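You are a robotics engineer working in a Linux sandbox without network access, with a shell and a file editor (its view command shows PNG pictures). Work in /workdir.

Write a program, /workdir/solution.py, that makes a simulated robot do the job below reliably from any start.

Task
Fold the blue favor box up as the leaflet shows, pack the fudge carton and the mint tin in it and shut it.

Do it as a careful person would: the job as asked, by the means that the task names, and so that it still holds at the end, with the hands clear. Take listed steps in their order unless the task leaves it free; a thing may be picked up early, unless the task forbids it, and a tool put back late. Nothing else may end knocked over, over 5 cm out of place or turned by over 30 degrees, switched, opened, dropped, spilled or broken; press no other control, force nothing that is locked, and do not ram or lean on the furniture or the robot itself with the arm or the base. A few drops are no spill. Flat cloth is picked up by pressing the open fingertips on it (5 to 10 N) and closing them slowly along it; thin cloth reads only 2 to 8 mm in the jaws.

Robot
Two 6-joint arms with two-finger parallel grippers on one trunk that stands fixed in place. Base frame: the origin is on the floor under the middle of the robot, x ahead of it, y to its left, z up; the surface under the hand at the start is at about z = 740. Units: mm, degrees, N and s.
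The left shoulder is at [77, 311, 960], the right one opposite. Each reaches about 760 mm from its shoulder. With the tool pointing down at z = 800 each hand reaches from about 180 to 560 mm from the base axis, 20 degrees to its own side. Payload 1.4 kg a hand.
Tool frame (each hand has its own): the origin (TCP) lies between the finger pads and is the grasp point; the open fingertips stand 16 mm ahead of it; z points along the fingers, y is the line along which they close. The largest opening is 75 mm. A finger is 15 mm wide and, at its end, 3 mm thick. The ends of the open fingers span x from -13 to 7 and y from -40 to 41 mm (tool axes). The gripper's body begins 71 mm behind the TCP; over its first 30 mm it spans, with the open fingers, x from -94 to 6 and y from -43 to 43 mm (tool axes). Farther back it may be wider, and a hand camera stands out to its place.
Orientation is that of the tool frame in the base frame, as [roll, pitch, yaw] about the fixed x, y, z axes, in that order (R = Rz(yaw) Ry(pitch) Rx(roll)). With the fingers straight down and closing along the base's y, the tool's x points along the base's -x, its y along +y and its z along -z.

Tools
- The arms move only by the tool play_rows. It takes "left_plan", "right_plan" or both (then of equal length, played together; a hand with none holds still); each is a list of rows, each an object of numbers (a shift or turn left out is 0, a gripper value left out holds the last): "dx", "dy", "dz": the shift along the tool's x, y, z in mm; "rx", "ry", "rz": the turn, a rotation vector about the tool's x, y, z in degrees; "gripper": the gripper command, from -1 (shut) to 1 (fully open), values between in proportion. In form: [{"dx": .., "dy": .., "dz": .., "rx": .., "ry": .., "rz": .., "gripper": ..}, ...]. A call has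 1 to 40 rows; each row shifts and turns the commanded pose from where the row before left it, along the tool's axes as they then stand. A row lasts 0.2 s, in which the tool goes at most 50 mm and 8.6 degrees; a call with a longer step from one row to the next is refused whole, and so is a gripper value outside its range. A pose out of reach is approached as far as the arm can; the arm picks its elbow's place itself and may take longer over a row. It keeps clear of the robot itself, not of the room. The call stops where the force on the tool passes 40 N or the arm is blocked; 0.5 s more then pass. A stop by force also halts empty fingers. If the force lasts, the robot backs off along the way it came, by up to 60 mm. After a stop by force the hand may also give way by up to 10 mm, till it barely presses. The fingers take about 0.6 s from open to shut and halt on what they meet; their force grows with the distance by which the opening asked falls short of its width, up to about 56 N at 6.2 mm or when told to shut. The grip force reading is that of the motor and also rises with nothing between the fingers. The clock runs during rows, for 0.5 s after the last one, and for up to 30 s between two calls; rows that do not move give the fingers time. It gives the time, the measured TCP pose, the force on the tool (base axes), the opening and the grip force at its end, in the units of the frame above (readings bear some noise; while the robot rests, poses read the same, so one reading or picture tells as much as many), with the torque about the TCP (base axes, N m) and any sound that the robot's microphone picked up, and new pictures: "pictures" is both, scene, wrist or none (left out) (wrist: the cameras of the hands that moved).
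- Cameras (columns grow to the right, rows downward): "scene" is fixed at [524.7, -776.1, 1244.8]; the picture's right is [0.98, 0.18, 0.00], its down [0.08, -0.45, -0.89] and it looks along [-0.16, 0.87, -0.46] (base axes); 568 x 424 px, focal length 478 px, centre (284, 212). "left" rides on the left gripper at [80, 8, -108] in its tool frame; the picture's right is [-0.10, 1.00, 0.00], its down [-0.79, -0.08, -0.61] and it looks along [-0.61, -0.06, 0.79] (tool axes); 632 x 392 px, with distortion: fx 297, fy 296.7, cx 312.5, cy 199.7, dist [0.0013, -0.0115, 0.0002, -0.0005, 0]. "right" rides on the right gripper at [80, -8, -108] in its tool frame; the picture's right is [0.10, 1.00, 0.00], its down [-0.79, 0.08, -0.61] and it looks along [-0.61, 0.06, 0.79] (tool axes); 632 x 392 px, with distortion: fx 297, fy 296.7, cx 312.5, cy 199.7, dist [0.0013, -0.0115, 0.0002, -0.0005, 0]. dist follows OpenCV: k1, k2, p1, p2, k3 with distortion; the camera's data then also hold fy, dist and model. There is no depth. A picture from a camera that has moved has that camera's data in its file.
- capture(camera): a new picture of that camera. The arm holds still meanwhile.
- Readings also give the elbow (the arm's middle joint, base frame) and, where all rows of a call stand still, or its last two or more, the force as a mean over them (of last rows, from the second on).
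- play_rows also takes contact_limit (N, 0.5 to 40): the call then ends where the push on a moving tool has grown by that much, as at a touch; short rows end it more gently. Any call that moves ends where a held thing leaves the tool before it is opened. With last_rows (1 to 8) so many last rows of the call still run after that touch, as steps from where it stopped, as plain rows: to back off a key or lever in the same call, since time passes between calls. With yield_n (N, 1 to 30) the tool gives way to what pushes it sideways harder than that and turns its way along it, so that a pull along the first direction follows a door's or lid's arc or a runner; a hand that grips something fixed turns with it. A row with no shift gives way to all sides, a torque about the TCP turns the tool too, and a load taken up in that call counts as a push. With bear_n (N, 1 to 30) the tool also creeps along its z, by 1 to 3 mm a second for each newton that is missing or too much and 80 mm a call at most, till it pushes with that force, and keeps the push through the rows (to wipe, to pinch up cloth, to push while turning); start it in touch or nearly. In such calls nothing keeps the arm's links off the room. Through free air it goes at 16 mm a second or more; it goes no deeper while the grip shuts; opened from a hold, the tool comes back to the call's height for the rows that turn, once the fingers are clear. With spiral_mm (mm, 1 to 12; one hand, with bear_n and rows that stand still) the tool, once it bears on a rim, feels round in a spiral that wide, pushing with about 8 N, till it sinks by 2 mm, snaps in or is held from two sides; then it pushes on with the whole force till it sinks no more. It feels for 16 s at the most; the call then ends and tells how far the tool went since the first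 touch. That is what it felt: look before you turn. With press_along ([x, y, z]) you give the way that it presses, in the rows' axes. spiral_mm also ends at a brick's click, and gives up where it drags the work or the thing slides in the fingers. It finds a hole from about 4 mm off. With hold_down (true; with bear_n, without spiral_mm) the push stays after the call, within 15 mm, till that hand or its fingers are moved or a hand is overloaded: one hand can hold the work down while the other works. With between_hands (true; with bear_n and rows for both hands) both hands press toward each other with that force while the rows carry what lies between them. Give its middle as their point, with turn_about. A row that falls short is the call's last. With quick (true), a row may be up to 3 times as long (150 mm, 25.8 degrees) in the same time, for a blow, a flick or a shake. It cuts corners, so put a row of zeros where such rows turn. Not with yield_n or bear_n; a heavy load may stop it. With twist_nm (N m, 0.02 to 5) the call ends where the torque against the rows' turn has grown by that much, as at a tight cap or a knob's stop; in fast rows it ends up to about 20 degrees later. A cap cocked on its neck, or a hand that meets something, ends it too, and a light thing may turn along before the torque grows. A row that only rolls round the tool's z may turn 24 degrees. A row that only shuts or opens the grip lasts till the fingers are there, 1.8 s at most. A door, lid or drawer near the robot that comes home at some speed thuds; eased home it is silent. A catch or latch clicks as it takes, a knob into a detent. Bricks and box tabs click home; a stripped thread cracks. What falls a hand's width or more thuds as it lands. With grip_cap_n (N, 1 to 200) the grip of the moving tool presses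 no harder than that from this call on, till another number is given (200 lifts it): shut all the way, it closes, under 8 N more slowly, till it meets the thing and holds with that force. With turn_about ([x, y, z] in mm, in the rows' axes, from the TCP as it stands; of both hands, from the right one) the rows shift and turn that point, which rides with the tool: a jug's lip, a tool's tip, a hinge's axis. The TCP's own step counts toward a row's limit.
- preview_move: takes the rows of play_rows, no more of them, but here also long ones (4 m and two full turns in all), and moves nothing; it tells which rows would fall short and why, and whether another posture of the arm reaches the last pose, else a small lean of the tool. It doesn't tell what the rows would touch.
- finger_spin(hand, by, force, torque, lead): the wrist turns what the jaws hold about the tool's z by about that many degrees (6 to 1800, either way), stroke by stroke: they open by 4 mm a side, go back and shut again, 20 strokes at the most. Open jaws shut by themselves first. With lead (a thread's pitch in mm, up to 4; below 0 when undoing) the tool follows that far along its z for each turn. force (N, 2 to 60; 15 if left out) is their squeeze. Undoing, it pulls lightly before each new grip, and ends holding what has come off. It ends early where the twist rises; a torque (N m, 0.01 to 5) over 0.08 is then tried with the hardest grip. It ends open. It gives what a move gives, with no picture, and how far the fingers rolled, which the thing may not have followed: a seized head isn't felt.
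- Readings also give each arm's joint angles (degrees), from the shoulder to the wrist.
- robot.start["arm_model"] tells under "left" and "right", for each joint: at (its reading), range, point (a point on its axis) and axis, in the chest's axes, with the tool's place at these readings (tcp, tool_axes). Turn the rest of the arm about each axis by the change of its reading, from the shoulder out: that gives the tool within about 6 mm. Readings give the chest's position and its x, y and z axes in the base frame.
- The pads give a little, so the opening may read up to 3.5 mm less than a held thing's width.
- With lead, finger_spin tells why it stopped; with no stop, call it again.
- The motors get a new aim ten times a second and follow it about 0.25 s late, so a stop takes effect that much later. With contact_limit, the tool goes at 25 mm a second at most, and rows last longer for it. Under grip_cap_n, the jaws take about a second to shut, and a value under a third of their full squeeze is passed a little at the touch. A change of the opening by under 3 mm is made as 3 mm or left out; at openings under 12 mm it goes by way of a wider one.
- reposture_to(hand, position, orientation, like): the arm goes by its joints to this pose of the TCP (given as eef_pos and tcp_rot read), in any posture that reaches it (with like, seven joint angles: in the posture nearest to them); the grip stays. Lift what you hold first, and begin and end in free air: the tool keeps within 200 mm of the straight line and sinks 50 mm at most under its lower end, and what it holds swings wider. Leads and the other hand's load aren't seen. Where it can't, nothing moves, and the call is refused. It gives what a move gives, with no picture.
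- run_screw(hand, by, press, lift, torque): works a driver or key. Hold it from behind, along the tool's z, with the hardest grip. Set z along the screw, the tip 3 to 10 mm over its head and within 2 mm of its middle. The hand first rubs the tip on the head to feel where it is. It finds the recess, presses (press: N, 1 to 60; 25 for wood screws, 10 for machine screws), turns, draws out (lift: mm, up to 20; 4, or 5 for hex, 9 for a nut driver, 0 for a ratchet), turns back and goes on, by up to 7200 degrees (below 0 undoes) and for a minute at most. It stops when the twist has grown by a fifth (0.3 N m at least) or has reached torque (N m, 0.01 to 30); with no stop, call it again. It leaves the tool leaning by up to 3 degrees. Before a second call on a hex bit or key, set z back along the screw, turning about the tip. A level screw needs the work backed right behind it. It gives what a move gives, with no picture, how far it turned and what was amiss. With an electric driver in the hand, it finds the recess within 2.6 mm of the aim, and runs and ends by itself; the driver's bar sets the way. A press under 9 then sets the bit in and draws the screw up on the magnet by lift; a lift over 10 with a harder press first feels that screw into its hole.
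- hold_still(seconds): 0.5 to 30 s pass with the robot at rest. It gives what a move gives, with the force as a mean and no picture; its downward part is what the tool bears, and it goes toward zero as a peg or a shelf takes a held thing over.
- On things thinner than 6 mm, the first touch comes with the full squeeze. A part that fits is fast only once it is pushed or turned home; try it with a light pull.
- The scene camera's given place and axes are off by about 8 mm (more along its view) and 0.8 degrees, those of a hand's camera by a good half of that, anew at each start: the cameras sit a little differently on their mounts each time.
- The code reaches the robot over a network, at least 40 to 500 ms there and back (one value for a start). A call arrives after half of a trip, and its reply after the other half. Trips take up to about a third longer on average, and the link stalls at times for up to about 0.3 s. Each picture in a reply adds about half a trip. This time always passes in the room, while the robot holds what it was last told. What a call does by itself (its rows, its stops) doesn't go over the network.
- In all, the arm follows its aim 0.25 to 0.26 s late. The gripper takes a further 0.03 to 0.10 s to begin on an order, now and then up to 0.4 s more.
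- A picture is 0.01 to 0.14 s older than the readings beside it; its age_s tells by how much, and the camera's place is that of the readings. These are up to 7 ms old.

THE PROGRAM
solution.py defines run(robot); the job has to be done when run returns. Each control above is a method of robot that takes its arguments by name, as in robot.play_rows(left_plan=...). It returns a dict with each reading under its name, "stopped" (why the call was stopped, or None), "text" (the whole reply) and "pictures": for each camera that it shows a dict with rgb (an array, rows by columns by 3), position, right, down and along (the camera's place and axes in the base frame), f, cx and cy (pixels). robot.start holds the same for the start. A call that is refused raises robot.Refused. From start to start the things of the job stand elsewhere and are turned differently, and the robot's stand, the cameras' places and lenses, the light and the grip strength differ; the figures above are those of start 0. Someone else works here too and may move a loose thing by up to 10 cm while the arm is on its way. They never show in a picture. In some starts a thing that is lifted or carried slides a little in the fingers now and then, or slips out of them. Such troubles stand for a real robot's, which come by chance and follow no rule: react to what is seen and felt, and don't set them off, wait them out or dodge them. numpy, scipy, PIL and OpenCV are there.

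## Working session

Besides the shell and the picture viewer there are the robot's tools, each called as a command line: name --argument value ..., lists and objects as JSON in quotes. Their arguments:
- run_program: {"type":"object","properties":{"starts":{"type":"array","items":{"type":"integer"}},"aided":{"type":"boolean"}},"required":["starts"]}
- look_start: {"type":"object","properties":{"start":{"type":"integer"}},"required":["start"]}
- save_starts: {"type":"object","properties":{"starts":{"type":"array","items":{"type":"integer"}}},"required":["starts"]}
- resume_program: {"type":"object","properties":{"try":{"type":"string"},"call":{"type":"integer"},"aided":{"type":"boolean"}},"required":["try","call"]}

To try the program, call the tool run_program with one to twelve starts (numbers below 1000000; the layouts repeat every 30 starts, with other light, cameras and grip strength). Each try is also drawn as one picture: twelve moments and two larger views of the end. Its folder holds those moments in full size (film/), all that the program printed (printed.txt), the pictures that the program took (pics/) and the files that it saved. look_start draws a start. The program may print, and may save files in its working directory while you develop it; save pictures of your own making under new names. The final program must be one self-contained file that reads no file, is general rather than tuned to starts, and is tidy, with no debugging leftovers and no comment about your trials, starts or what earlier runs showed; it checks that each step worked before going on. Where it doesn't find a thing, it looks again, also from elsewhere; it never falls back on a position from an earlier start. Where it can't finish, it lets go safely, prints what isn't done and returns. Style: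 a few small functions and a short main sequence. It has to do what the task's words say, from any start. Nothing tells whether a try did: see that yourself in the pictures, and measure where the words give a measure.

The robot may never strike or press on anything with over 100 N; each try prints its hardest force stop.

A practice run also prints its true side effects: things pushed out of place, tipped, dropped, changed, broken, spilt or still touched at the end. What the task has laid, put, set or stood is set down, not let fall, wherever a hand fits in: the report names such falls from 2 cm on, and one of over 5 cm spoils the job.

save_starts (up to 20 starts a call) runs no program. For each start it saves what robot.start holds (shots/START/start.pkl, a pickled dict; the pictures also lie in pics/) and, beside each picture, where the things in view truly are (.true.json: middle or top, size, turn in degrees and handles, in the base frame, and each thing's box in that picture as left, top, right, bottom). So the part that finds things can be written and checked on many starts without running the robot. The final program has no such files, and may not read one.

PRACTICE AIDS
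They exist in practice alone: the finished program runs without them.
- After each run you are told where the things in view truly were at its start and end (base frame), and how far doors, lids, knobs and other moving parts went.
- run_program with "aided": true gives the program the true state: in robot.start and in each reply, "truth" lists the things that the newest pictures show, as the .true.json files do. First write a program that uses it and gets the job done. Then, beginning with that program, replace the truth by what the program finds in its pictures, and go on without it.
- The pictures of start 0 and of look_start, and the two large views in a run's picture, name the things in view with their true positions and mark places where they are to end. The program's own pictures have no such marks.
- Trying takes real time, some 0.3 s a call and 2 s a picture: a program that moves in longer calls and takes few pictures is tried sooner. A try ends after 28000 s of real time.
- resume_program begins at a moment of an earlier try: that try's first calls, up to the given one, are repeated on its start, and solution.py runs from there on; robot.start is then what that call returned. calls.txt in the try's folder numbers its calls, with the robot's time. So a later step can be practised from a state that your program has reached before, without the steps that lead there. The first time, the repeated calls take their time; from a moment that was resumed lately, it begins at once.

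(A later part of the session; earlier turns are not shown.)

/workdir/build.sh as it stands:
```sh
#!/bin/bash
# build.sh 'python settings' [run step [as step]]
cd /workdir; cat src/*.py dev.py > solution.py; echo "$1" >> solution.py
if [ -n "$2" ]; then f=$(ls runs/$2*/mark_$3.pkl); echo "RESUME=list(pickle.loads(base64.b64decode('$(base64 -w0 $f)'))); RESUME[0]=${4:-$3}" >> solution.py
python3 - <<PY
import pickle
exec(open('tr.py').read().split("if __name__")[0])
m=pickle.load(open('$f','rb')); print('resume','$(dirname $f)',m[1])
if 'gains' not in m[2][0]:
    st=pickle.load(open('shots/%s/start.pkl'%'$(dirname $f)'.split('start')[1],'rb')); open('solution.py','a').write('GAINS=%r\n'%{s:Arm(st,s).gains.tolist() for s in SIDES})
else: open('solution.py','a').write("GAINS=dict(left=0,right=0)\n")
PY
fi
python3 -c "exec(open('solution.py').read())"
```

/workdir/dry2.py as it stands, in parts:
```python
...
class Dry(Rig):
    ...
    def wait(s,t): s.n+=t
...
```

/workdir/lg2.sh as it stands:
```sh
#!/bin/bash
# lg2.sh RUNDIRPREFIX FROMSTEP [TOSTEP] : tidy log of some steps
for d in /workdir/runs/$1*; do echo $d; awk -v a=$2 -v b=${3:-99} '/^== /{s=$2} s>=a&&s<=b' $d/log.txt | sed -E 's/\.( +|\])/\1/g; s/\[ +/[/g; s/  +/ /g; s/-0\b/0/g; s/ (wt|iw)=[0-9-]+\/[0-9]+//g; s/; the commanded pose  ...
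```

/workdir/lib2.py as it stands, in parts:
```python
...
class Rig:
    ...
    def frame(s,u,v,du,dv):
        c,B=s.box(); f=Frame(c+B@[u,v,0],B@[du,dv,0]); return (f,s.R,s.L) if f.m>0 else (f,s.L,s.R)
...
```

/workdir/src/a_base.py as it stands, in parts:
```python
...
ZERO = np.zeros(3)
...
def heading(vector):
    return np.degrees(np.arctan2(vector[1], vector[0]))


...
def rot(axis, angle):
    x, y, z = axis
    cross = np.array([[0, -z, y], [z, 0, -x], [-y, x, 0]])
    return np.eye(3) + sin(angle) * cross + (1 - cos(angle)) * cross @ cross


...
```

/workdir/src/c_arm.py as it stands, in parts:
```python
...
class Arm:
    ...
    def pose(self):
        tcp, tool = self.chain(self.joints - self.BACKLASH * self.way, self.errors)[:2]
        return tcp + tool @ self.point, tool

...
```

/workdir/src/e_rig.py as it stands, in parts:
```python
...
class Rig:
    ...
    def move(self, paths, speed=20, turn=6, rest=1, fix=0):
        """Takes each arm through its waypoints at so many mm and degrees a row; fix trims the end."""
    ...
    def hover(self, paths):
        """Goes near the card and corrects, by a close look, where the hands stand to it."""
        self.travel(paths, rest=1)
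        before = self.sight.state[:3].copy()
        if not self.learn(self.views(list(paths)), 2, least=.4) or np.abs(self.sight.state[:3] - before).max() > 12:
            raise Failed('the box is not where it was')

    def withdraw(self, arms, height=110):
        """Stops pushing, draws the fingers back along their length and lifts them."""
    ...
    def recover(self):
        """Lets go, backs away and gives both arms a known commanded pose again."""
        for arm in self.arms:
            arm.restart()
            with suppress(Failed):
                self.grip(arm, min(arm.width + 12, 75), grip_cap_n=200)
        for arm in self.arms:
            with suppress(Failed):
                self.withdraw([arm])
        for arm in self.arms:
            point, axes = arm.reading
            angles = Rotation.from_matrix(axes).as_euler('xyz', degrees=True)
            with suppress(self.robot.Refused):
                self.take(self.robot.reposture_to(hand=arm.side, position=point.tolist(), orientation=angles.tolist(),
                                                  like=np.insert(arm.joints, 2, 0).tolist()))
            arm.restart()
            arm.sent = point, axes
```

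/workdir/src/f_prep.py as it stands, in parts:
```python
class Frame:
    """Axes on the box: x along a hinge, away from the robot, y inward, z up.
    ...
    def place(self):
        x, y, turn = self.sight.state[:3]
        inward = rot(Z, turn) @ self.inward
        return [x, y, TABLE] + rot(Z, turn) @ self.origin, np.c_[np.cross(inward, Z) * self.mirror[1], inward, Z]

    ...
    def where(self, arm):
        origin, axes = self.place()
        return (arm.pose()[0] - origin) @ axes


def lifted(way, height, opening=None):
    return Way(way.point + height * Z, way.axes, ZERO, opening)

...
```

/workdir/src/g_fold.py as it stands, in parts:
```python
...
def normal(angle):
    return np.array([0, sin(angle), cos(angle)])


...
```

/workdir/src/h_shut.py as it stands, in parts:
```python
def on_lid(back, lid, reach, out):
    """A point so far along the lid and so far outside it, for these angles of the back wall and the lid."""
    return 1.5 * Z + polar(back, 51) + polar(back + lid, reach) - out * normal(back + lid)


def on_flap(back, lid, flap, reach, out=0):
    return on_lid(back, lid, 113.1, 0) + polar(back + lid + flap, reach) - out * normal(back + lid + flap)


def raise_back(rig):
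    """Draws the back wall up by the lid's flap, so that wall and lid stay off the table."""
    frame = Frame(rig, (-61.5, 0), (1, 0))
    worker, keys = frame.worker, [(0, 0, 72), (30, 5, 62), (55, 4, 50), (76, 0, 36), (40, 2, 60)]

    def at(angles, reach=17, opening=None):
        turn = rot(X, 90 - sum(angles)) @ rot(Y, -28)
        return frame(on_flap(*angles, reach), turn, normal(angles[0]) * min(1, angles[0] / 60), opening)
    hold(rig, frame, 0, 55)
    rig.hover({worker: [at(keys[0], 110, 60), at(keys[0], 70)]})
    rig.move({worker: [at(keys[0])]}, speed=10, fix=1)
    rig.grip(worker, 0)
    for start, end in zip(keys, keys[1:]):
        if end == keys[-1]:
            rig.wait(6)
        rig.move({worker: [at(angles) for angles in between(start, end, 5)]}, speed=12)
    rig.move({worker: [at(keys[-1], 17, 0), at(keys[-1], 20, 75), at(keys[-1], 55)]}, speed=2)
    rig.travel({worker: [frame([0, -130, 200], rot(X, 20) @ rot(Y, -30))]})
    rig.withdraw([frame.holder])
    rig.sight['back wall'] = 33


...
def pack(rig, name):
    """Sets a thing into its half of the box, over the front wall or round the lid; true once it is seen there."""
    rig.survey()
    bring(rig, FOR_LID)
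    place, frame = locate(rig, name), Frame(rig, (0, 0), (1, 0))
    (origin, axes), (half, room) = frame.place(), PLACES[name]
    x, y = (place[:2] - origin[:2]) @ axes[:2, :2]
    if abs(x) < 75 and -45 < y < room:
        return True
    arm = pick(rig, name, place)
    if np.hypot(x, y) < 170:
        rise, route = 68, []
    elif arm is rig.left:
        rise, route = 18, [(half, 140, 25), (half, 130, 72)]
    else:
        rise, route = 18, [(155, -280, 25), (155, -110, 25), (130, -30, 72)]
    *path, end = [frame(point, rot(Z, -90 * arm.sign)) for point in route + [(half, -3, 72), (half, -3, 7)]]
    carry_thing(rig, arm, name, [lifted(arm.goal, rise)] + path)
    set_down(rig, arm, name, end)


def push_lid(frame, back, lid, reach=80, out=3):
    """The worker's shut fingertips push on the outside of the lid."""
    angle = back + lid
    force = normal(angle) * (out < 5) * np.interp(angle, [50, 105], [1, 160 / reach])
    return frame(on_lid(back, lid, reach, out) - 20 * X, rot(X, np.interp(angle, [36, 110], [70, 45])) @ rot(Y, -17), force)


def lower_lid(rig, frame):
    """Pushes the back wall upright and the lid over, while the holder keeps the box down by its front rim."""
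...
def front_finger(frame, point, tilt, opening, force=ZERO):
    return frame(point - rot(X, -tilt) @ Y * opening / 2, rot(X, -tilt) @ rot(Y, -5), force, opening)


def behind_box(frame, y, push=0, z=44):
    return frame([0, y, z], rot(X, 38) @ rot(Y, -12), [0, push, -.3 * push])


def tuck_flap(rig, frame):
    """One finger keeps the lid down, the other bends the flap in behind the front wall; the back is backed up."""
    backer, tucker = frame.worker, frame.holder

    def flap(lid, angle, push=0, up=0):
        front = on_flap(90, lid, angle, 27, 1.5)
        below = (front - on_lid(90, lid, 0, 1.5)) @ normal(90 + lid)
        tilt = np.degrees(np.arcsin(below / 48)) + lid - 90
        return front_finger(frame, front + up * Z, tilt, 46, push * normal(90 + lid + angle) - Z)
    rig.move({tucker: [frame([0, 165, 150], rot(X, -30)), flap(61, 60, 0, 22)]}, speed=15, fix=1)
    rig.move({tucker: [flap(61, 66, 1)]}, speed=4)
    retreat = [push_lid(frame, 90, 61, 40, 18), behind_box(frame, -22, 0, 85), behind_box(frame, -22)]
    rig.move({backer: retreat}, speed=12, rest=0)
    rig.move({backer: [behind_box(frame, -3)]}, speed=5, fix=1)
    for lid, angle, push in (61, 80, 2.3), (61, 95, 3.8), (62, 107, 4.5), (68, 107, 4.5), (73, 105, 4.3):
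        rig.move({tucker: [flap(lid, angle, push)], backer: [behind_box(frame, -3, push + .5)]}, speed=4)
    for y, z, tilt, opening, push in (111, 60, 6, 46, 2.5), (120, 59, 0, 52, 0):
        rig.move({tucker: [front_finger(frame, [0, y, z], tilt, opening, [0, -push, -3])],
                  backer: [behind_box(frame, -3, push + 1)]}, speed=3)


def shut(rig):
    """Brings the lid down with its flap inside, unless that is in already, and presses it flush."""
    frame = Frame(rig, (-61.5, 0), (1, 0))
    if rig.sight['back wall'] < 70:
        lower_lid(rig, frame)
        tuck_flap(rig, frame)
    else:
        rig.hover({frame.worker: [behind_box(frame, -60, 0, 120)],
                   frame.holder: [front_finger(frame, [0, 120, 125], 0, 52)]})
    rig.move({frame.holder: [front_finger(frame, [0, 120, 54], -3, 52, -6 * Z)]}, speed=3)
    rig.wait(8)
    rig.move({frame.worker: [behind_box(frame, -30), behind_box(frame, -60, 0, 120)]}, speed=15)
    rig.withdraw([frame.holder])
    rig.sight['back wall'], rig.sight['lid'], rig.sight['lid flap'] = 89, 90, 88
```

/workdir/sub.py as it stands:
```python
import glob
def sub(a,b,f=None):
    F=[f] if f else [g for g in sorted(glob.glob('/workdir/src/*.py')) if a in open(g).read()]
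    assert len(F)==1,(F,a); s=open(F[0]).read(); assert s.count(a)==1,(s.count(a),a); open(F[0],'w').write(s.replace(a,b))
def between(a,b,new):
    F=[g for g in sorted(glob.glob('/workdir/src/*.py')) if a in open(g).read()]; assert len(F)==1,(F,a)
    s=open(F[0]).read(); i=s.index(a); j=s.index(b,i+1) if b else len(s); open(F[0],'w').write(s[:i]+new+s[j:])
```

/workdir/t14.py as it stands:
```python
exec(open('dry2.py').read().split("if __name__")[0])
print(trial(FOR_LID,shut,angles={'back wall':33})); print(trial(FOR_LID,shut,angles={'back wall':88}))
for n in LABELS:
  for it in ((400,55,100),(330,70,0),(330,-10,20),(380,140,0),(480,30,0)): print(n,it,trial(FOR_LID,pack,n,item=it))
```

```bash
cd /workdir && python3 - <<'E'
from sub import *
between("def tuck_flap(rig, frame):","def shut(rig):",'''def tuck_flap(rig, frame):
    """One finger keeps the lid down, the other bends the flap in behind the front wall; the back is backed up."""
    backer, tucker, trim = frame.worker, frame.holder, -Z

    def flap(lid, angle, push=0, up=0):
        front = on_flap(90, lid, angle, 27, 1.5)
        below = (front - on_lid(90, lid, 0, 1.5)) @ normal(90 + lid)
        tilt = np.degrees(np.arcsin(below / 48)) + lid - 90
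        return front_finger(frame, front + up * Z, tilt, 46, push * normal(90 + lid + angle) + trim)
    rig.move({tucker: [frame([0, 165, 150], rot(X, -30)), flap(61, 60, 0, 22)]}, speed=15, fix=1)
    rig.move({tucker: [flap(61, 66, 1)]}, speed=4)
    retreat = [push_lid(frame, 90, 61, 40, 18), behind_box(frame, -22, 0, 85), behind_box(frame, -22)]
    rig.move({backer: retreat}, speed=12, rest=0)
    rig.move({backer: [behind_box(frame, -3)]}, speed=5, fix=1)
    for lid, angle, push in (61, 80, 2.3), (61, 95, 3.8), (62, 107, 4.5), (68, 106, 4.3), (73, 104, 4), (75, 102, 3.6):
        rig.move({tucker: [flap(lid, angle, push)], backer: [behind_box(frame, -3, push + .5)]}, speed=4)
        trim = trim + frame.lag(tucker).clip(-6, 6) * [0, .12, .25]
    for y, z, tilt, opening, push in (117, 60, 12, 51, 1), (125, 59, 2, 57, 0):
        rig.move({tucker: [front_finger(frame, [0, y, z], tilt, opening, [0, -push, min(trim[2], -3)])],
                  backer: [behind_box(frame, -3, push + 1.5)]}, speed=3)


''')
sub("""        return (arm.pose()[0] - origin) @ axes
""","""        return (arm.pose()[0] - origin) @ axes

    def lag(self, arm):
        return (arm.goal.point - arm.pose()[0]) @ self.place()[1]
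""")
sub("""    rig.withdraw([frame.holder])
    rig.sight['back wall'], rig.sight['lid']""","""    rig.withdraw([frame.holder], 170)
    rig.sight['back wall'], rig.sight['lid']""")
sub("""                self.withdraw([arm])
""","""                self.withdraw([arm], 160)
""")
E
./build.sh "VERB=2; KEEP=1; TRIES=2; WATCH=('tuck_flap','shut')" 103_start16 17
```

```text
resume runs/103_start16 549
```

resume_program --try "103_start16" --call 549 --aided true

```text
start 16: the program ran to its end; ended at 1328 s after 80 calls; force stops 0; side effects: none; picture: runs/105_start16/film.png
truly, at the start (base frame, mm): blue favor box middle [315.0, -37.0, 741.0], turned -87.0 degrees; fudge carton middle [431.0, 257.0, 749.0], turned -7.0 degrees; blue favor box inside top [317.0, -37.0, 743.0], turned -87.0 degrees; mint tin middle [370.0, -269.0, 749.0], turned -18.0 degrees; blue favor box left side middle [309.0, 75.0, 741.0], turned to -0.0 degrees (shut 90.0, open 0.0); blue favor box left back ear middle [396.0, 79.0, 741.0], turned to 0.0 degrees (shut 90.0, open 0.0); blue favor box left front ear middle [222.0, 70.0, 741.0], turned to -0.0 degrees (shut 90.0, open 0.0); blue favor box back wall middle [402.0, -33.0, 741.0], turned to -0.0 degrees (shut 90.0, open 0.0); blue favor box left lid wing middle [482.0, 73.0, 741.0], turned to 0.0 degrees (shut 90.0, open 0.0); blue favor box right side middle [321.0, -149.0, 741.0], turned to -0.0 degrees (shut 90.0, open 0.0); blue favor box front wall middle [228.0, -42.0, 741.0], turned to -0.0 degrees (shut 90.0, open 0.0); blue favor box right front ear middle [234.0, -154.0, 741.0], turned to -0.0 degrees (shut 90.0, open 0.0); blue favor box wall top middle [199.0, -44.0, 741.0], turned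 to -0.0 degrees (shut 90.0, open 0.0); blue favor box right back ear middle [408.0, -144.0, 741.0], turned to 0.0 degrees (shut 90.0, open 0.0); blue favor box inner wall middle [171.0, -45.0, 741.0], turned to -0.0 degrees (shut 90.0, open 0.0); blue favor box lid middle [484.0, -28.0, 741.0], turned to -0.0 degrees (shut 90.0, open 0.0)
truly, at the end (base frame, mm): blue favor box middle [369.0, 54.0, 741.0], turned -178.0 degrees; fudge carton middle [405.0, 54.0, 752.0], turned -88.0 degrees; mint tin middle [333.0, 49.0, 752.0], turned 92.0 degrees; blue favor box wall top middle [367.0, 113.0, 793.0], turned to 86.3 degrees (shut 90.0, open 0.0); blue favor box lid middle [369.0, 47.0, 791.0], turned to 93.8 degrees (shut 90.0, open 0.0); blue favor box lid flap middle [367.0, 105.0, 769.0], turned to 86.0 degrees (shut 90.0, open 0.0); blue favor box inner wall middle [367.0, 109.0, 768.0], turned to 92.9 degrees (shut 90.0, open 0.0); blue favor box front wall middle [366.0, 116.0, 767.0], turned to 89.5 degrees (shut 90.0, open 0.0); blue favor box back wall middle [371.0, -8.0, 767.0], turned to 87.6 degrees (shut 90.0, open 0.0); blue favor box right lid wing middle [289.0, 47.0, 773.0], turned to 96.4 degrees (shut 90.0, open 0.0); blue favor box right side middle [283.0, 51.0, 767.0], turned to 90.5 degrees (shut 90.0, open 0.0); blue favor box right back ear middle [314.0, -6.0, 767.0], turned to 89.5 degrees (shut 90.0, open 0.0); blue favor box left lid wing middle [450.0, 53.0, 772.0], turned to 92.3 degrees (shut 90.0, open 0.0); blue favor box left back ear middle [429.0, -2.0, 766.0], turned to 89.5 degrees (shut 90.0, open 0.0); blue favor box left side middle [455.0, 58.0, 767.0], turned to 91.0 degrees (shut 90.0, open 0.0); leaflet middle [774.0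, 26.0, 873.0], turned -84.0 degrees
truly, parts that move: blue favor box left side turns from 90 (shut) to 0 (open) degrees: -0 at the start, -0 to 91.2 on the way, 91 at the end; blue favor box left back ear turns from 90 (shut) to 0 (open) degrees: 0 at the start, 0 to 90 on the way, 89.5 at the end; blue favor box left front ear turns from 90 (shut) to 0 (open) degrees: -0 at the start, -0 to -0 on the way, -0 at the end; blue favor box back wall turns from 90 (shut) to 0 (open) degrees: -0 at the start, -0 to 90.5 on the way, 87.6 at the end; blue favor box left lid wing turns from 90 (shut) to 0 (open) degrees: 0 at the start, 0 to 92.6 on the way, 92.3 at the end; blue favor box right side turns from 90 (shut) to 0 (open) degrees: -0 at the start, -0 to 90.6 on the way, 90.5 at the end; blue favor box front wall turns from 90 (shut) to 0 (open) degrees: -0 at the start, -0 to 90.5 on the way, 89.5 at the end; blue favor box right front ear turns from 90 (shut) to 0 (open) degrees: -0 at the start, -0 to 89.6 on the way, 89.6 at the end
The job is not finished: could not fold the back wall and the lid and the lid flap.
```

```bash
cd /workdir && ./lg2.sh 105 17
```

```text
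/workdir/runs/105_start16
== 17 fold the back wall and the lid and the lid flap call 549 t 0
 #551 step lr ok 0.87 [360 38 459] err [-5 2 0] bw=29/33 lid=6/0 lf=56/59 4s
 #553 lower_lid l ok 0.65 [359 37 459] err [-6 1 0] lid=6/0 0s
 570 tuck_flap:9 l[1 103 117] d[1 3 0] w46 F[-5 5 -2] fw=90 wt=86 iw=93 bw=90 lid=58 lf=59 ls=91 lfe=90 lbe=90 llw=93 rs=91 rfe=90 rbe=90 rlw=97 
 571 tuck_flap:10 l[-1 102 91] d[-1 3 -3] w46 F[1 -1 4] lid=64 BOX[0 -1 0 0]
 572 tuck_flap:12 r[-4 -26 42] d[-4 -4 -2] w0 F[0 0 4] lf=61 
 574 tuck_flap:13 r[0 -2 45] d[0 1 1] w0 F[-6 -1 2] 
 575 tuck_flap:15 l[-2 97 87] d[-2 2 -3] w46 F[4 -3 0] r[1 -1 45] d[1 2 1] w0 F[-5 -4 2] lf=75 
 576 tuck_flap:15 l[-2 89 82] d[-2 0 -4] w46 F[-1 4 4] r[1 0 45] d[1 3 1] w0 F[-4 -6 3] lf=97 
 577 tuck_flap:15 l[6 72 89] d[6 -12 7] w46 F[-5 8 1] r[1 0 45] d[1 3 1] w0 F[-4 -6 3] bw=85 lid=61 lf=124 BOX[5 4 0 -3]
 578 tuck_flap:15 l[9 70 83] d[9 -17 9] w46 F[4 -4 0] r[-1 3 44] d[-1 6 0] w0 F[-5 -3 3] lid=58 lf=129 BOX[0 4 0 -1]
 579 tuck_flap:15 l[9 75 75] d[9 -14 9] w46 F[4 -4 1] r[-1 5 44] d[-1 8 0] w0 F[-4 -3 1] lid=61 
 580 tuck_flap:15 l[9 79 71] d[9 -11 8] w46 F[5 -4 2] r[0 5 45] d[0 8 1] w0 F[-4 -1 2] bw=88 lid=63 
 581 tuck_flap:18 l[10 86 67] d[10 -7 2] w50 F[-3 5 4] r[1 5 44] d[1 8 0] w0 F[-4 -1 1] lid=71 lf=124 
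 582 tuck_flap:18 l[8 90 64] d[8 -7 4] w58 F[-3 5 6] r[2 3 45] d[2 6 1] w0 F[-3 -1 2] lid=78 lf=109 
 583 shut:9 l[8 86 70] d[8 -8 18] w55 F[-3 8 12] bw=86 lid=75 lf=112 
 585 shut:11 r[6 -61 121] d[6 -1 1] w0 F[0 1 -3] BOX[0 -1 1 0]
 586 shut:12 l[-1 90 174] d[4 -2 4] w52 F[0 1 -4] bw=50 lid=42 lf=74 lbe=88 rbe=88 BOX[-2 1 -1 1]
 #588 step lr ok 0.60 [359 47 455] err [-7 1 0] bw=49/50 lid=50/42 lf=78/74 4s
 #590 lower_lid l ok 0.66 [359 47 455] err [-7 1 0] 0s
 607 tuck_flap:9 l[1 104 118] d[1 4 1] w46 F[1 0 -2] bw=85 lid=69 
 608 tuck_flap:10 l[-4 100 92] d[-4 2 -2] w46 F[-1 -1 1] 
 609 tuck_flap:12 r[1 -24 47] d[1 -2 3] w0 F[0 1 2] 
 611 tuck_flap:13 r[0 -4 43] d[0 -1 -1] w0 F[-5 -2 2] bw=88 lid=65 rbe=90 
 612 tuck_flap:15 l[-5 97 86] d[-5 2 -3] w46 F[5 -2 0] r[0 1 43] d[0 4 -1] w0 F[-5 -4 2] bw=90 lf=81 lbe=90 BOX[0 3 0 0]
 613 tuck_flap:15 l[-5 87 86] d[-5 -2 -1] w46 F[0 2 4] r[0 1 44] d[0 4 0] w0 F[-5 -4 2] lid=63 lf=104 BOX[0 1 0 0]
 614 tuck_flap:15 l[0 78 87] d[0 -6 5] w46 F[-5 8 1] r[1 1 43] d[1 4 -1] w0 F[-3 -6 3] bw=84 lid=67 lf=122 BOX[3 4 0 -3]
 615 tuck_flap:15 l[-1 81 76] d[-1 -6 2] w46 F[4 -3 0] r[0 3 44] d[0 6 0] w0 F[-4 -5 1] lid=69 
 616 tuck_flap:15 l[0 86 68] d[0 -3 2] w46 F[6 -3 0] r[0 4 44] d[0 7 0] w0 F[-4 -3 3] bw=87 lid=72 lf=121 
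 617 tuck_flap:15 l[-1 88 65] d[-1 -2 1] w46 F[5 -3 0] r[0 5 44] d[0 8 0] w0 F[-4 -3 2] 
 618 tuck_flap:18 l[1 90 68] d[1 -2 2] w52 F[-4 4 2] r[2 4 44] d[2 7 0] w0 F[-2 -1 2] lf=111 
 619 tuck_flap:18 l[1 94 63] d[1 -2 3] w55 F[-3 4 4] r[2 4 44] d[2 7 0] w0 F[-3 -1 2] bw=89 lid=80 lf=97 
 620 shut:9 l[1 96 51] d[1 2 -2] w52 F[-4 4 4] lid=94 lf=86 
 622 shut:11 r[5 -60 122] d[5 0 2] w0 F[0 0 -3] 
 623 shut:12 l[-1 92 173] d[3 1 3] w52 F[1 0 -3] bw=88 
 TROUBLE #623 could not fold the back wall and the lid and the lid flap ['fold:1280', 'attempt:1374']
END call 629 t 1328.1 pics 4
```

```bash
cd /workdir && cp src/h_shut.py h_shut_old.py && python3 - <<'E'
from sub import *
between("def front_finger(frame","def behind_box(",'''def on_top(frame, lid, tilt, opening, force=ZERO, up=0):
    """One fingertip stands on the lid, the other toward the front."""
    point = on_lid(90, lid, 85, 1.5) + rot(X, -tilt) @ Y * opening / 2 + up * Z
    return frame(point, rot(X, -tilt) @ rot(Y, -5), force, opening)


def on_lid_and_flap(frame, lid, flap, force=ZERO, up=0):
    span = on_flap(90, lid, flap, 27, 1.5) - on_lid(90, lid, 85, 1.5)
    return on_top(frame, lid, -heading(span[1:]), np.linalg.norm(span) - 2, force, up)


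''')
between("def tuck_flap(rig, frame):",None,'''def tuck_flap(rig, frame):
    """One finger keeps the lid down, the other bends the flap in behind the front wall; the back is backed up."""
    backer, tucker, trim = frame.worker, frame.holder, -Z
    rig.move({tucker: [frame([0, 165, 150], rot(X, -30)), on_lid_and_flap(frame, 61, 60, up=22)]}, speed=15, fix=1)
    rig.move({tucker: [on_lid_and_flap(frame, 61, 66, trim)]}, speed=4)
    retreat = [push_lid(frame, 90, 61, 40, 18), behind_box(frame, -22, 0, 85), behind_box(frame, -22)]
    rig.move({backer: retreat}, speed=12, rest=0)
    rig.move({backer: [behind_box(frame, -3)]}, speed=5, fix=1)
    for lid, flap, push in (61, 80, 1), (61, 95, 2), (62, 110, 2.5), (68, 109, 2.5), (72, 107, 2), (74, 105, 2):
        rig.move({tucker: [on_lid_and_flap(frame, lid, flap, trim + push * normal(90 + lid + flap))],
                  backer: [behind_box(frame, -3, push + 1)]}, speed=4, turn=3)
        trim = trim + frame.lag(tucker).clip(-6, 6) * [0, .08, .25]
    for lid, tilt, opening in (78, 16, 44), (89, -5, 50):
        rig.move({tucker: [on_top(frame, lid, tilt, opening, min(trim[2], -3) * Z)]}, speed=3, turn=3)


def shut(rig):
    """Brings the lid down with its flap inside, unless that is in already, and presses it flush."""
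    frame = Frame(rig, (-61.5, 0), (1, 0))
    if rig.sight['back wall'] < 70:
        lower_lid(rig, frame)
        tuck_flap(rig, frame)
    else:
        rig.hover({frame.worker: [behind_box(frame, -60, 0, 120)], frame.holder: [on_top(frame, 90, -8, 35, up=70)]})
    rig.move({frame.holder: [on_top(frame, 90, -8, 35, -3 * Z), on_top(frame, 92, -5, 35, -6 * Z)]}, speed=3)
    rig.wait(8)
    rig.move({frame.worker: [behind_box(frame, -30), behind_box(frame, -60, 0, 120)]}, speed=15)
    rig.withdraw([frame.holder], 170)
    rig.sight['back wall'], rig.sight['lid'], rig.sight['lid flap'] = 89, 90, 88
''')
E
./build.sh "VERB=2; KEEP=1; TRIES=2; WATCH=('tuck_flap','shut')" 103_start16 17; python3 t14.py | tail -12
```

```text
resume runs/103_start16 549
((15, 'left', 4, 'shut:129'), (39, 'lower_lid:82', 10, 9), (49, 'right', 'lower_lid:84'), 87)
((15, 'left', 4, 'shut:129'), (56, 'shut:128', 6, 9), (88, 'right', 'shut:128'), 31)
fudge carton (400, 55, 100) ((19, 'left', 4, 'overlook:108'), (101, 'overlook:108', 5, 5), (132, 'right', 'make_room:101'), 34)
fudge carton (330, 70, 0) ((19, 'left', 4, 'overlook:108'), (101, 'overlook:108', 5, 5), (61, 'left', 'pick:83'), 37)
fudge carton (330, -10, 20) ((19, 'left', 4, 'overlook:108'), (100, 'overlook:108', 5, 5), (256, 'left', 'overlook:108'), 9)
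fudge carton (380, 140, 0) ((19, 'left', 4, 'overlook:108'), (101, 'overlook:108', 5, 5), (113, 'left', 'pick:83'), 37)
fudge carton (480, 30, 0) ((19, 'left', 4, 'overlook:108'), (101, 'overlook:108', 5, 5), (132, 'right', 'make_room:101'), 37)
mint tin (400, 55, 100) ((19, 'left', 4, 'overlook:108'), (100, 'overlook:108', 5, 5), (256, 'left', 'overlook:108'), 9)
mint tin (330, 70, 0) ((19, 'left', 4, 'overlook:108'), (101, 'overlook:108', 5, 5), (87, 'left', 'pick:83'), 35)
mint tin (330, -10, 20) ((19, 'left', 4, 'overlook:108'), (100, 'overlook:108', 5, 5), (256, 'left', 'overlook:108'), 9)
mint tin (380, 140, 0) ((19, 'left', 4, 'overlook:108'), (101, 'overlook:108', 5, 5), (125, 'left', 'pick:83'), 36)
mint tin (480, 30, 0) ((19, 'left', 4, 'overlook:108'), (101, 'overlook:108', 5, 5), (132, 'right', 'make_room:101'), 36)
```

resume_program --try "103_start16" --call 549 --aided true

```text
start 16: the program ran to its end; ended at 1250 s after 39 calls; force stops 0; side effects: none; picture: runs/106_start16/film.png
truly, at the start (base frame, mm): blue favor box middle [315.0, -37.0, 741.0], turned -87.0 degrees; fudge carton middle [431.0, 257.0, 749.0], turned -7.0 degrees; blue favor box inside top [317.0, -37.0, 743.0], turned -87.0 degrees; mint tin middle [370.0, -269.0, 749.0], turned -18.0 degrees; blue favor box left side middle [309.0, 75.0, 741.0], turned to -0.0 degrees (shut 90.0, open 0.0); blue favor box left back ear middle [396.0, 79.0, 741.0], turned to 0.0 degrees (shut 90.0, open 0.0); blue favor box left front ear middle [222.0, 70.0, 741.0], turned to -0.0 degrees (shut 90.0, open 0.0); blue favor box back wall middle [402.0, -33.0, 741.0], turned to -0.0 degrees (shut 90.0, open 0.0); blue favor box left lid wing middle [482.0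, 73.0, 741.0], turned to 0.0 degrees (shut 90.0, open 0.0); blue favor box right side middle [321.0, -149.0, 741.0], turned to -0.0 degrees (shut 90.0, open 0.0); blue favor box front wall middle [228.0, -42.0, 741.0], turned to -0.0 degrees (shut 90.0, open 0.0); blue favor box right front ear middle [234.0, -154.0, 741.0], turned to -0.0 degrees (shut 90.0, open 0.0); blue favor box wall top middle [199.0, -44.0, 741.0], turned to -0.0 degrees (shut 90.0, open 0.0); blue favor box right back ear middle [408.0, -144.0, 741.0], turned to 0.0 degrees (shut 90.0, open 0.0); blue favor box inner wall middle [171.0, -45.0, 741.0], turned to -0.0 degrees (shut 90.0, open 0.0); blue favor box lid middle [484.0, -28.0, 741.0], turned to -0.0 degrees (shut 90.0, open 0.0)
truly, at the end (base frame, mm): blue favor box wall top middle [358.0, 101.0, 793.0], turned to 85.8 degrees (shut 90.0, open 0.0); blue favor box front wall middle [357.0, 104.0, 767.0], turned to 89.5 degrees (shut 90.0, open 0.0); blue favor box inner wall middle [358.0, 97.0, 768.0], turned to 93.7 degrees (shut 90.0, open 0.0); blue favor box lid flap middle [359.0, 92.0, 766.0], turned to 84.4 degrees (shut 90.0, open 0.0); blue favor box back wall middle [374.0, -19.0, 767.0], turned to 87.7 degrees (shut 90.0, open 0.0); blue favor box lid middle [366.0, 36.0, 790.0], turned to 94.9 degrees (shut 90.0, open 0.0); blue favor box left lid wing middle [447.0, 49.0, 771.0], turned to 92.6 degrees (shut 90.0, open 0.0); blue favor box left side middle [451.0, 54.0, 767.0], turned to 91.1 degrees (shut 90.0, open 0.0); blue favor box right lid wing middle [287.0, 27.0, 771.0], turned to 96.8 degrees (shut 90.0, open 0.0); blue favor box right side middle [280.0, 31.0, 767.0], turned to 90.6 degrees (shut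 90.0, open 0.0); leaflet middle [774.0, 26.0, 873.0], turned -84.0 degrees
truly, parts that move: blue favor box left side turns from 90 (shut) to 0 (open) degrees: -0 at the start, -0 to 91.2 on the way, 91.1 at the end; blue favor box left back ear turns from 90 (shut) to 0 (open) degrees: 0 at the start, 0 to 90 on the way, 89.5 at the end; blue favor box left front ear turns from 90 (shut) to 0 (open) degrees: -0 at the start, -0 to -0 on the way, -0 at the end; blue favor box back wall turns from 90 (shut) to 0 (open) degrees: -0 at the start, -0 to 90.5 on the way, 87.7 at the end; blue favor box left lid wing turns from 90 (shut) to 0 (open) degrees: 0 at the start, 0 to 92.6 on the way, 92.6 at the end; blue favor box right side turns from 90 (shut) to 0 (open) degrees: -0 at the start, -0 to 90.6 on the way, 90.6 at the end; blue favor box front wall turns from 90 (shut) to 0 (open) degrees: -0 at the start, -0 to 90.5 on the way, 89.5 at the end; blue favor box right front ear turns from 90 (shut) to 0 (open) degrees: -0 at the start, -0 to 89.6 on the way, 89.6 at the end
The box is folded, packed and shut.
```

```bash
cd /workdir && ./lg2.sh 106 17
```

```text
/workdir/runs/106_start16
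== 17 fold the back wall and the lid and the lid flap call 549 t 0
 #551 step lr ok 0.87 [360 38 459] err [-5 2 0] bw=29/33 lid=6/0 lf=56/59 5s
 #553 lower_lid l ok 0.64 [359 37 459] err [-6 1 0] lid=6/0 0s
 570 tuck_flap:3 l[1 98 117] d[1 1 0] w48 F[-5 5 -2] fw=90 wt=85 iw=94 bw=90 lid=58 lf=59 ls=91 lfe=90 lbe=90 llw=93 rs=91 rfe=90 rbe=90 rlw=97 
 571 tuck_flap:4 l[3 98 95] d[3 1 1] w48 F[-1 0 4] lid=61 lf=66 
 572 tuck_flap:6 r[-3 -24 46] d[-3 -2 2] w0 F[0 -1 2] 
 574 tuck_flap:7 r[1 -2 45] d[1 1 1] w0 F[-5 -1 2] 
 575 tuck_flap:9 l[3 99 90] d[3 4 -1] w42 F[5 -3 1] r[0 0 45] d[0 3 1] w0 F[-4 -3 3] lid=63 lf=77 
 576 tuck_flap:9 l[2 94 90] d[2 3 1] w36 F[4 -3 0] r[1 0 45] d[1 3 1] w0 F[-4 -4 4] lf=94 
 577 tuck_flap:9 l[1 92 87] d[1 3 1] w33 F[5 -1 0] r[1 0 45] d[1 3 1] w0 F[-5 -5 3] lid=64 lf=108 
 578 tuck_flap:9 l[2 94 80] d[2 2 2] w33 F[3 1 0] r[1 0 45] d[1 3 1] w0 F[-6 -5 3] lid=69 
 579 tuck_flap:9 l[1 97 65] d[1 3 -5] w33 F[0 3 3] r[0 0 44] d[0 3 0] w0 F[-6 -5 4] lid=76 lf=105 
 580 tuck_flap:9 l[1 97 66] d[1 1 -2] w33 F[1 3 4] r[1 0 45] d[1 3 1] w0 F[-6 -4 4] lf=107 
 581 tuck_flap:13 l[3 101 66] d[3 -3 0] w43 F[-3 3 1] lf=98 BOX[0 3 0 0]
 582 tuck_flap:13 l[2 107 58] d[2 -3 0] w49 F[-4 5 2] bw=89 lid=89 lf=90 BOX[-1 1 0 0]
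 583 shut:8 l[4 105 53] d[4 3 1] w35 F[4 -5 3] lid=95 lf=85 
 585 shut:10 r[5 -62 121] d[5 -2 1] w0 F[0 1 -4] BOX[1 1 0 0]
 586 shut:11 l[0 99 172] d[5 1 2] w35 F[1 0 -2] 
 #588 step lr ok 0.86 [361 43 458] err [-5 0 0] bw=94/88 lid=83/95 lf=86/84 4s
END call 588 t 1250.3 pics 3
```

```bash
cd /workdir && python3 - <<'E'
from sub import *
sub("""        rig.move({tucker: [on_top(frame, lid, tilt, opening, min(trim[2], -3) * Z)]}, speed=3, turn=3)
""","""        rig.move({tucker: [on_top(frame, lid, tilt, opening, min(trim[2], -3) * Z)],
                  backer: [behind_box(frame, -3, 1.5)]}, speed=3, turn=3)
""")
sub("""        rise, route = 68, []
    elif arm is rig.left:
        rise, route = 18, [(half, 140, 25), (half, 130, 72)]
    else:
        rise, route = 18, [(155, -280, 25), (155, -110, 25), (130, -30, 72)]
    *path, end = [frame(point, rot(Z, -90 * arm.sign)) for point in route + [(half, -3, 72), (half, -3, 7)]]""",
"""        rise, route = 74, []
    elif arm is rig.left:
        rise, route = 18, [(half, 145, 25), (half, 135, 78)]
    else:
        rise, route = 18, [(155, -280, 25), (155, -110, 25), (142, -20, 80)]
    *path, end = [frame(point, rot(Z, -90 * arm.sign)) for point in route + [(half, -3, 78), (half, -3, 7)]]""")
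E
./build.sh "VERB=2; KEEP=1; WATCH=('tuck_flap','shut')"; python3 t14.py | tail -14; python3 dry2.py 2>&1 | tail -25
```

```text
((15, 'left', 4, 'shut:130'), (39, 'lower_lid:82', 10, 9), (49, 'right', 'lower_lid:84'), 87)
((15, 'left', 4, 'shut:130'), (56, 'shut:129', 6, 9), (88, 'right', 'shut:129'), 31)
fudge carton (400, 55, 100) ((19, 'left', 4, 'overlook:108'), (101, 'overlook:108', 5, 5), (132, 'right', 'make_room:101'), 34)
fudge carton (330, 70, 0) ((19, 'left', 4, 'overlook:108'), (101, 'overlook:108', 5, 5), (61, 'left', 'pick:83'), 37)
fudge carton (330, -10, 20) ((19, 'left', 4, 'overlook:108'), (100, 'overlook:108', 5, 5), (256, 'left', 'overlook:108'), 9)
fudge carton (380, 140, 0) ((19, 'left', 4, 'overlook:108'), (101, 'overlook:108', 5, 5), (113, 'left', 'pick:83'), 37)
fudge carton (480, 30, 0) ((19, 'left', 4, 'overlook:108'), (101, 'overlook:108', 5, 5), (132, 'right', 'make_room:101'), 37)
mint tin (400, 55, 100) ((19, 'left', 4, 'overlook:108'), (100, 'overlook:108', 5, 5), (256, 'left', 'overlook:108'), 9)
mint tin (330, 70, 0) ((19, 'left', 4, 'overlook:108'), (101, 'overlook:108', 5, 5), (87, 'left', 'pick:83'), 35)
mint tin (330, -10, 20) ((19, 'left', 4, 'overlook:108'), (100, 'overlook:108', 5, 5), (256, 'left', 'overlook:108'), 9)
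mint tin (380, 140, 0) ((19, 'left', 4, 'overlook:108'), (101, 'overlook:108', 5, 5), (125, 'left', 'pick:83'), 36)
mint tin (480, 30, 0) ((19, 'left', 4, 'carry_thing:97'), (101, 'overlook:108', 5, 5), (132, 'right', 'make_room:101'), 36)
back ear ((11, 'left', 4, 'fold_ear:144'), (71, 'fold_ear:145', 3, 17), (47, 'right', 'hold:24'), 49)
right side ((15, 'left', 4, 'hold:21'), (51, 'lift:60', 12, 6), (148, 'right', 'hold:24'), 64)
wing the panel slipped off the finger ['fold_wing:125', 'crease:113']
front ear ((19, 'right', 4, 'overlook:108'), (72, 'fold_ear:149', 16, 15), (38, 'right', 'hold:24'), 49)
back ear ((17, 'left', 6, 'fold_ear:149'), (42, 'fold_ear:146', 16, 15), (47, 'right', 'hold:24'), 48)
front ((19, 'right', 4, 'overlook:108'), (72, 'lift:60', 6, 17), (36, 'right', 'hold:24'), 60)
front ((19, 'right', 4, 'overlook:108'), (43, 'fold_front:235', 6, 6), (36, 'right', 'hold:24'), 64)
front ((19, 'right', 4, 'overlook:108'), (43, 'fold_front:235', 6, 6), (36, 'right', 'hold:24'), 60)
fold_flap the panel slipped off the finger ['fold_flap:129', 'crease:113']
raise_back ((19, 'left', 4, 'overlook:108'), (81, 'raise_back:27', 23, 17), (42, 'left', 'hold:24'), 51)
shut ((15, 'left', 4, 'shut:130'), (39, 'lower_lid:82', 10, 9), (49, 'right', 'lower_lid:84'), 87)
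pack
((19, 'left', 4, 'overlook:108'), (101, 'overlook:108', 5, 5), (111, 'left', 'pick:83'), 41)
((13, 'right', 4, 'carry_thing:97'), (100, 'overlook:108', 5, 5), (111, 'right', 'pick:83'), 44)
((19, 'left', 4, 'overlook:108'), (101, 'overlook:108', 5, 5), (105, 'left', 'carry_thing:97'), 41)
((19, 'left', 4, 'overlook:108'), (100, 'overlook:108', 5, 5), (115, 'right', 'pick:83'), 45)
carry ((12, 'left', 4, 'carry:179'), (93, 'overlook:108', 5, 5), (90, 'left', 'carry:182'), 53)
carry ((9, 'left', 4, 'carry:184'), (96, 'overlook:108', 5, 5), (94, 'left', 'carry:180'), 53)
carry ((5, 'left', 6, 'carry:182'), (93, 'overlook:108', 5, 5), (102, 'left', 'carry:182'), 54)
(403, -22, 16) ((18, 'left', 4, 'overlook:108'), (100, 'drag:156', 5, 5), (54, 'right', 'drag:157'), 39)
(516, -263, -52) ((10, 'left', 4, 'overlook:108'), (95, 'drag:156', 5, 5), (68, 'left', 'drag:157'), 43)
(537, 53, -47) ((14, 'right', 4, 'overlook:108'), (97, 'drag:156', 5, 5), (70, 'left', 'drag:157'), 41)
(315, -37, -177) ((18, 'left', 4, 'overlook:108'), (93, 'drag:156', 5, 5), (44, 'left', 'drag:157'), 87)
(423, 166, -178) ((10, 'right', 4, 'overlook:108'), (94, 'drag:156', 5, 5), (44, 'left', 'drag:157'), 91)
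(499, 109, 108) ((17, 'right', 4, 'overlook:108'), (94, 'drag:156', 5, 5), (56, 'right', 'drag:157'), 73)
```

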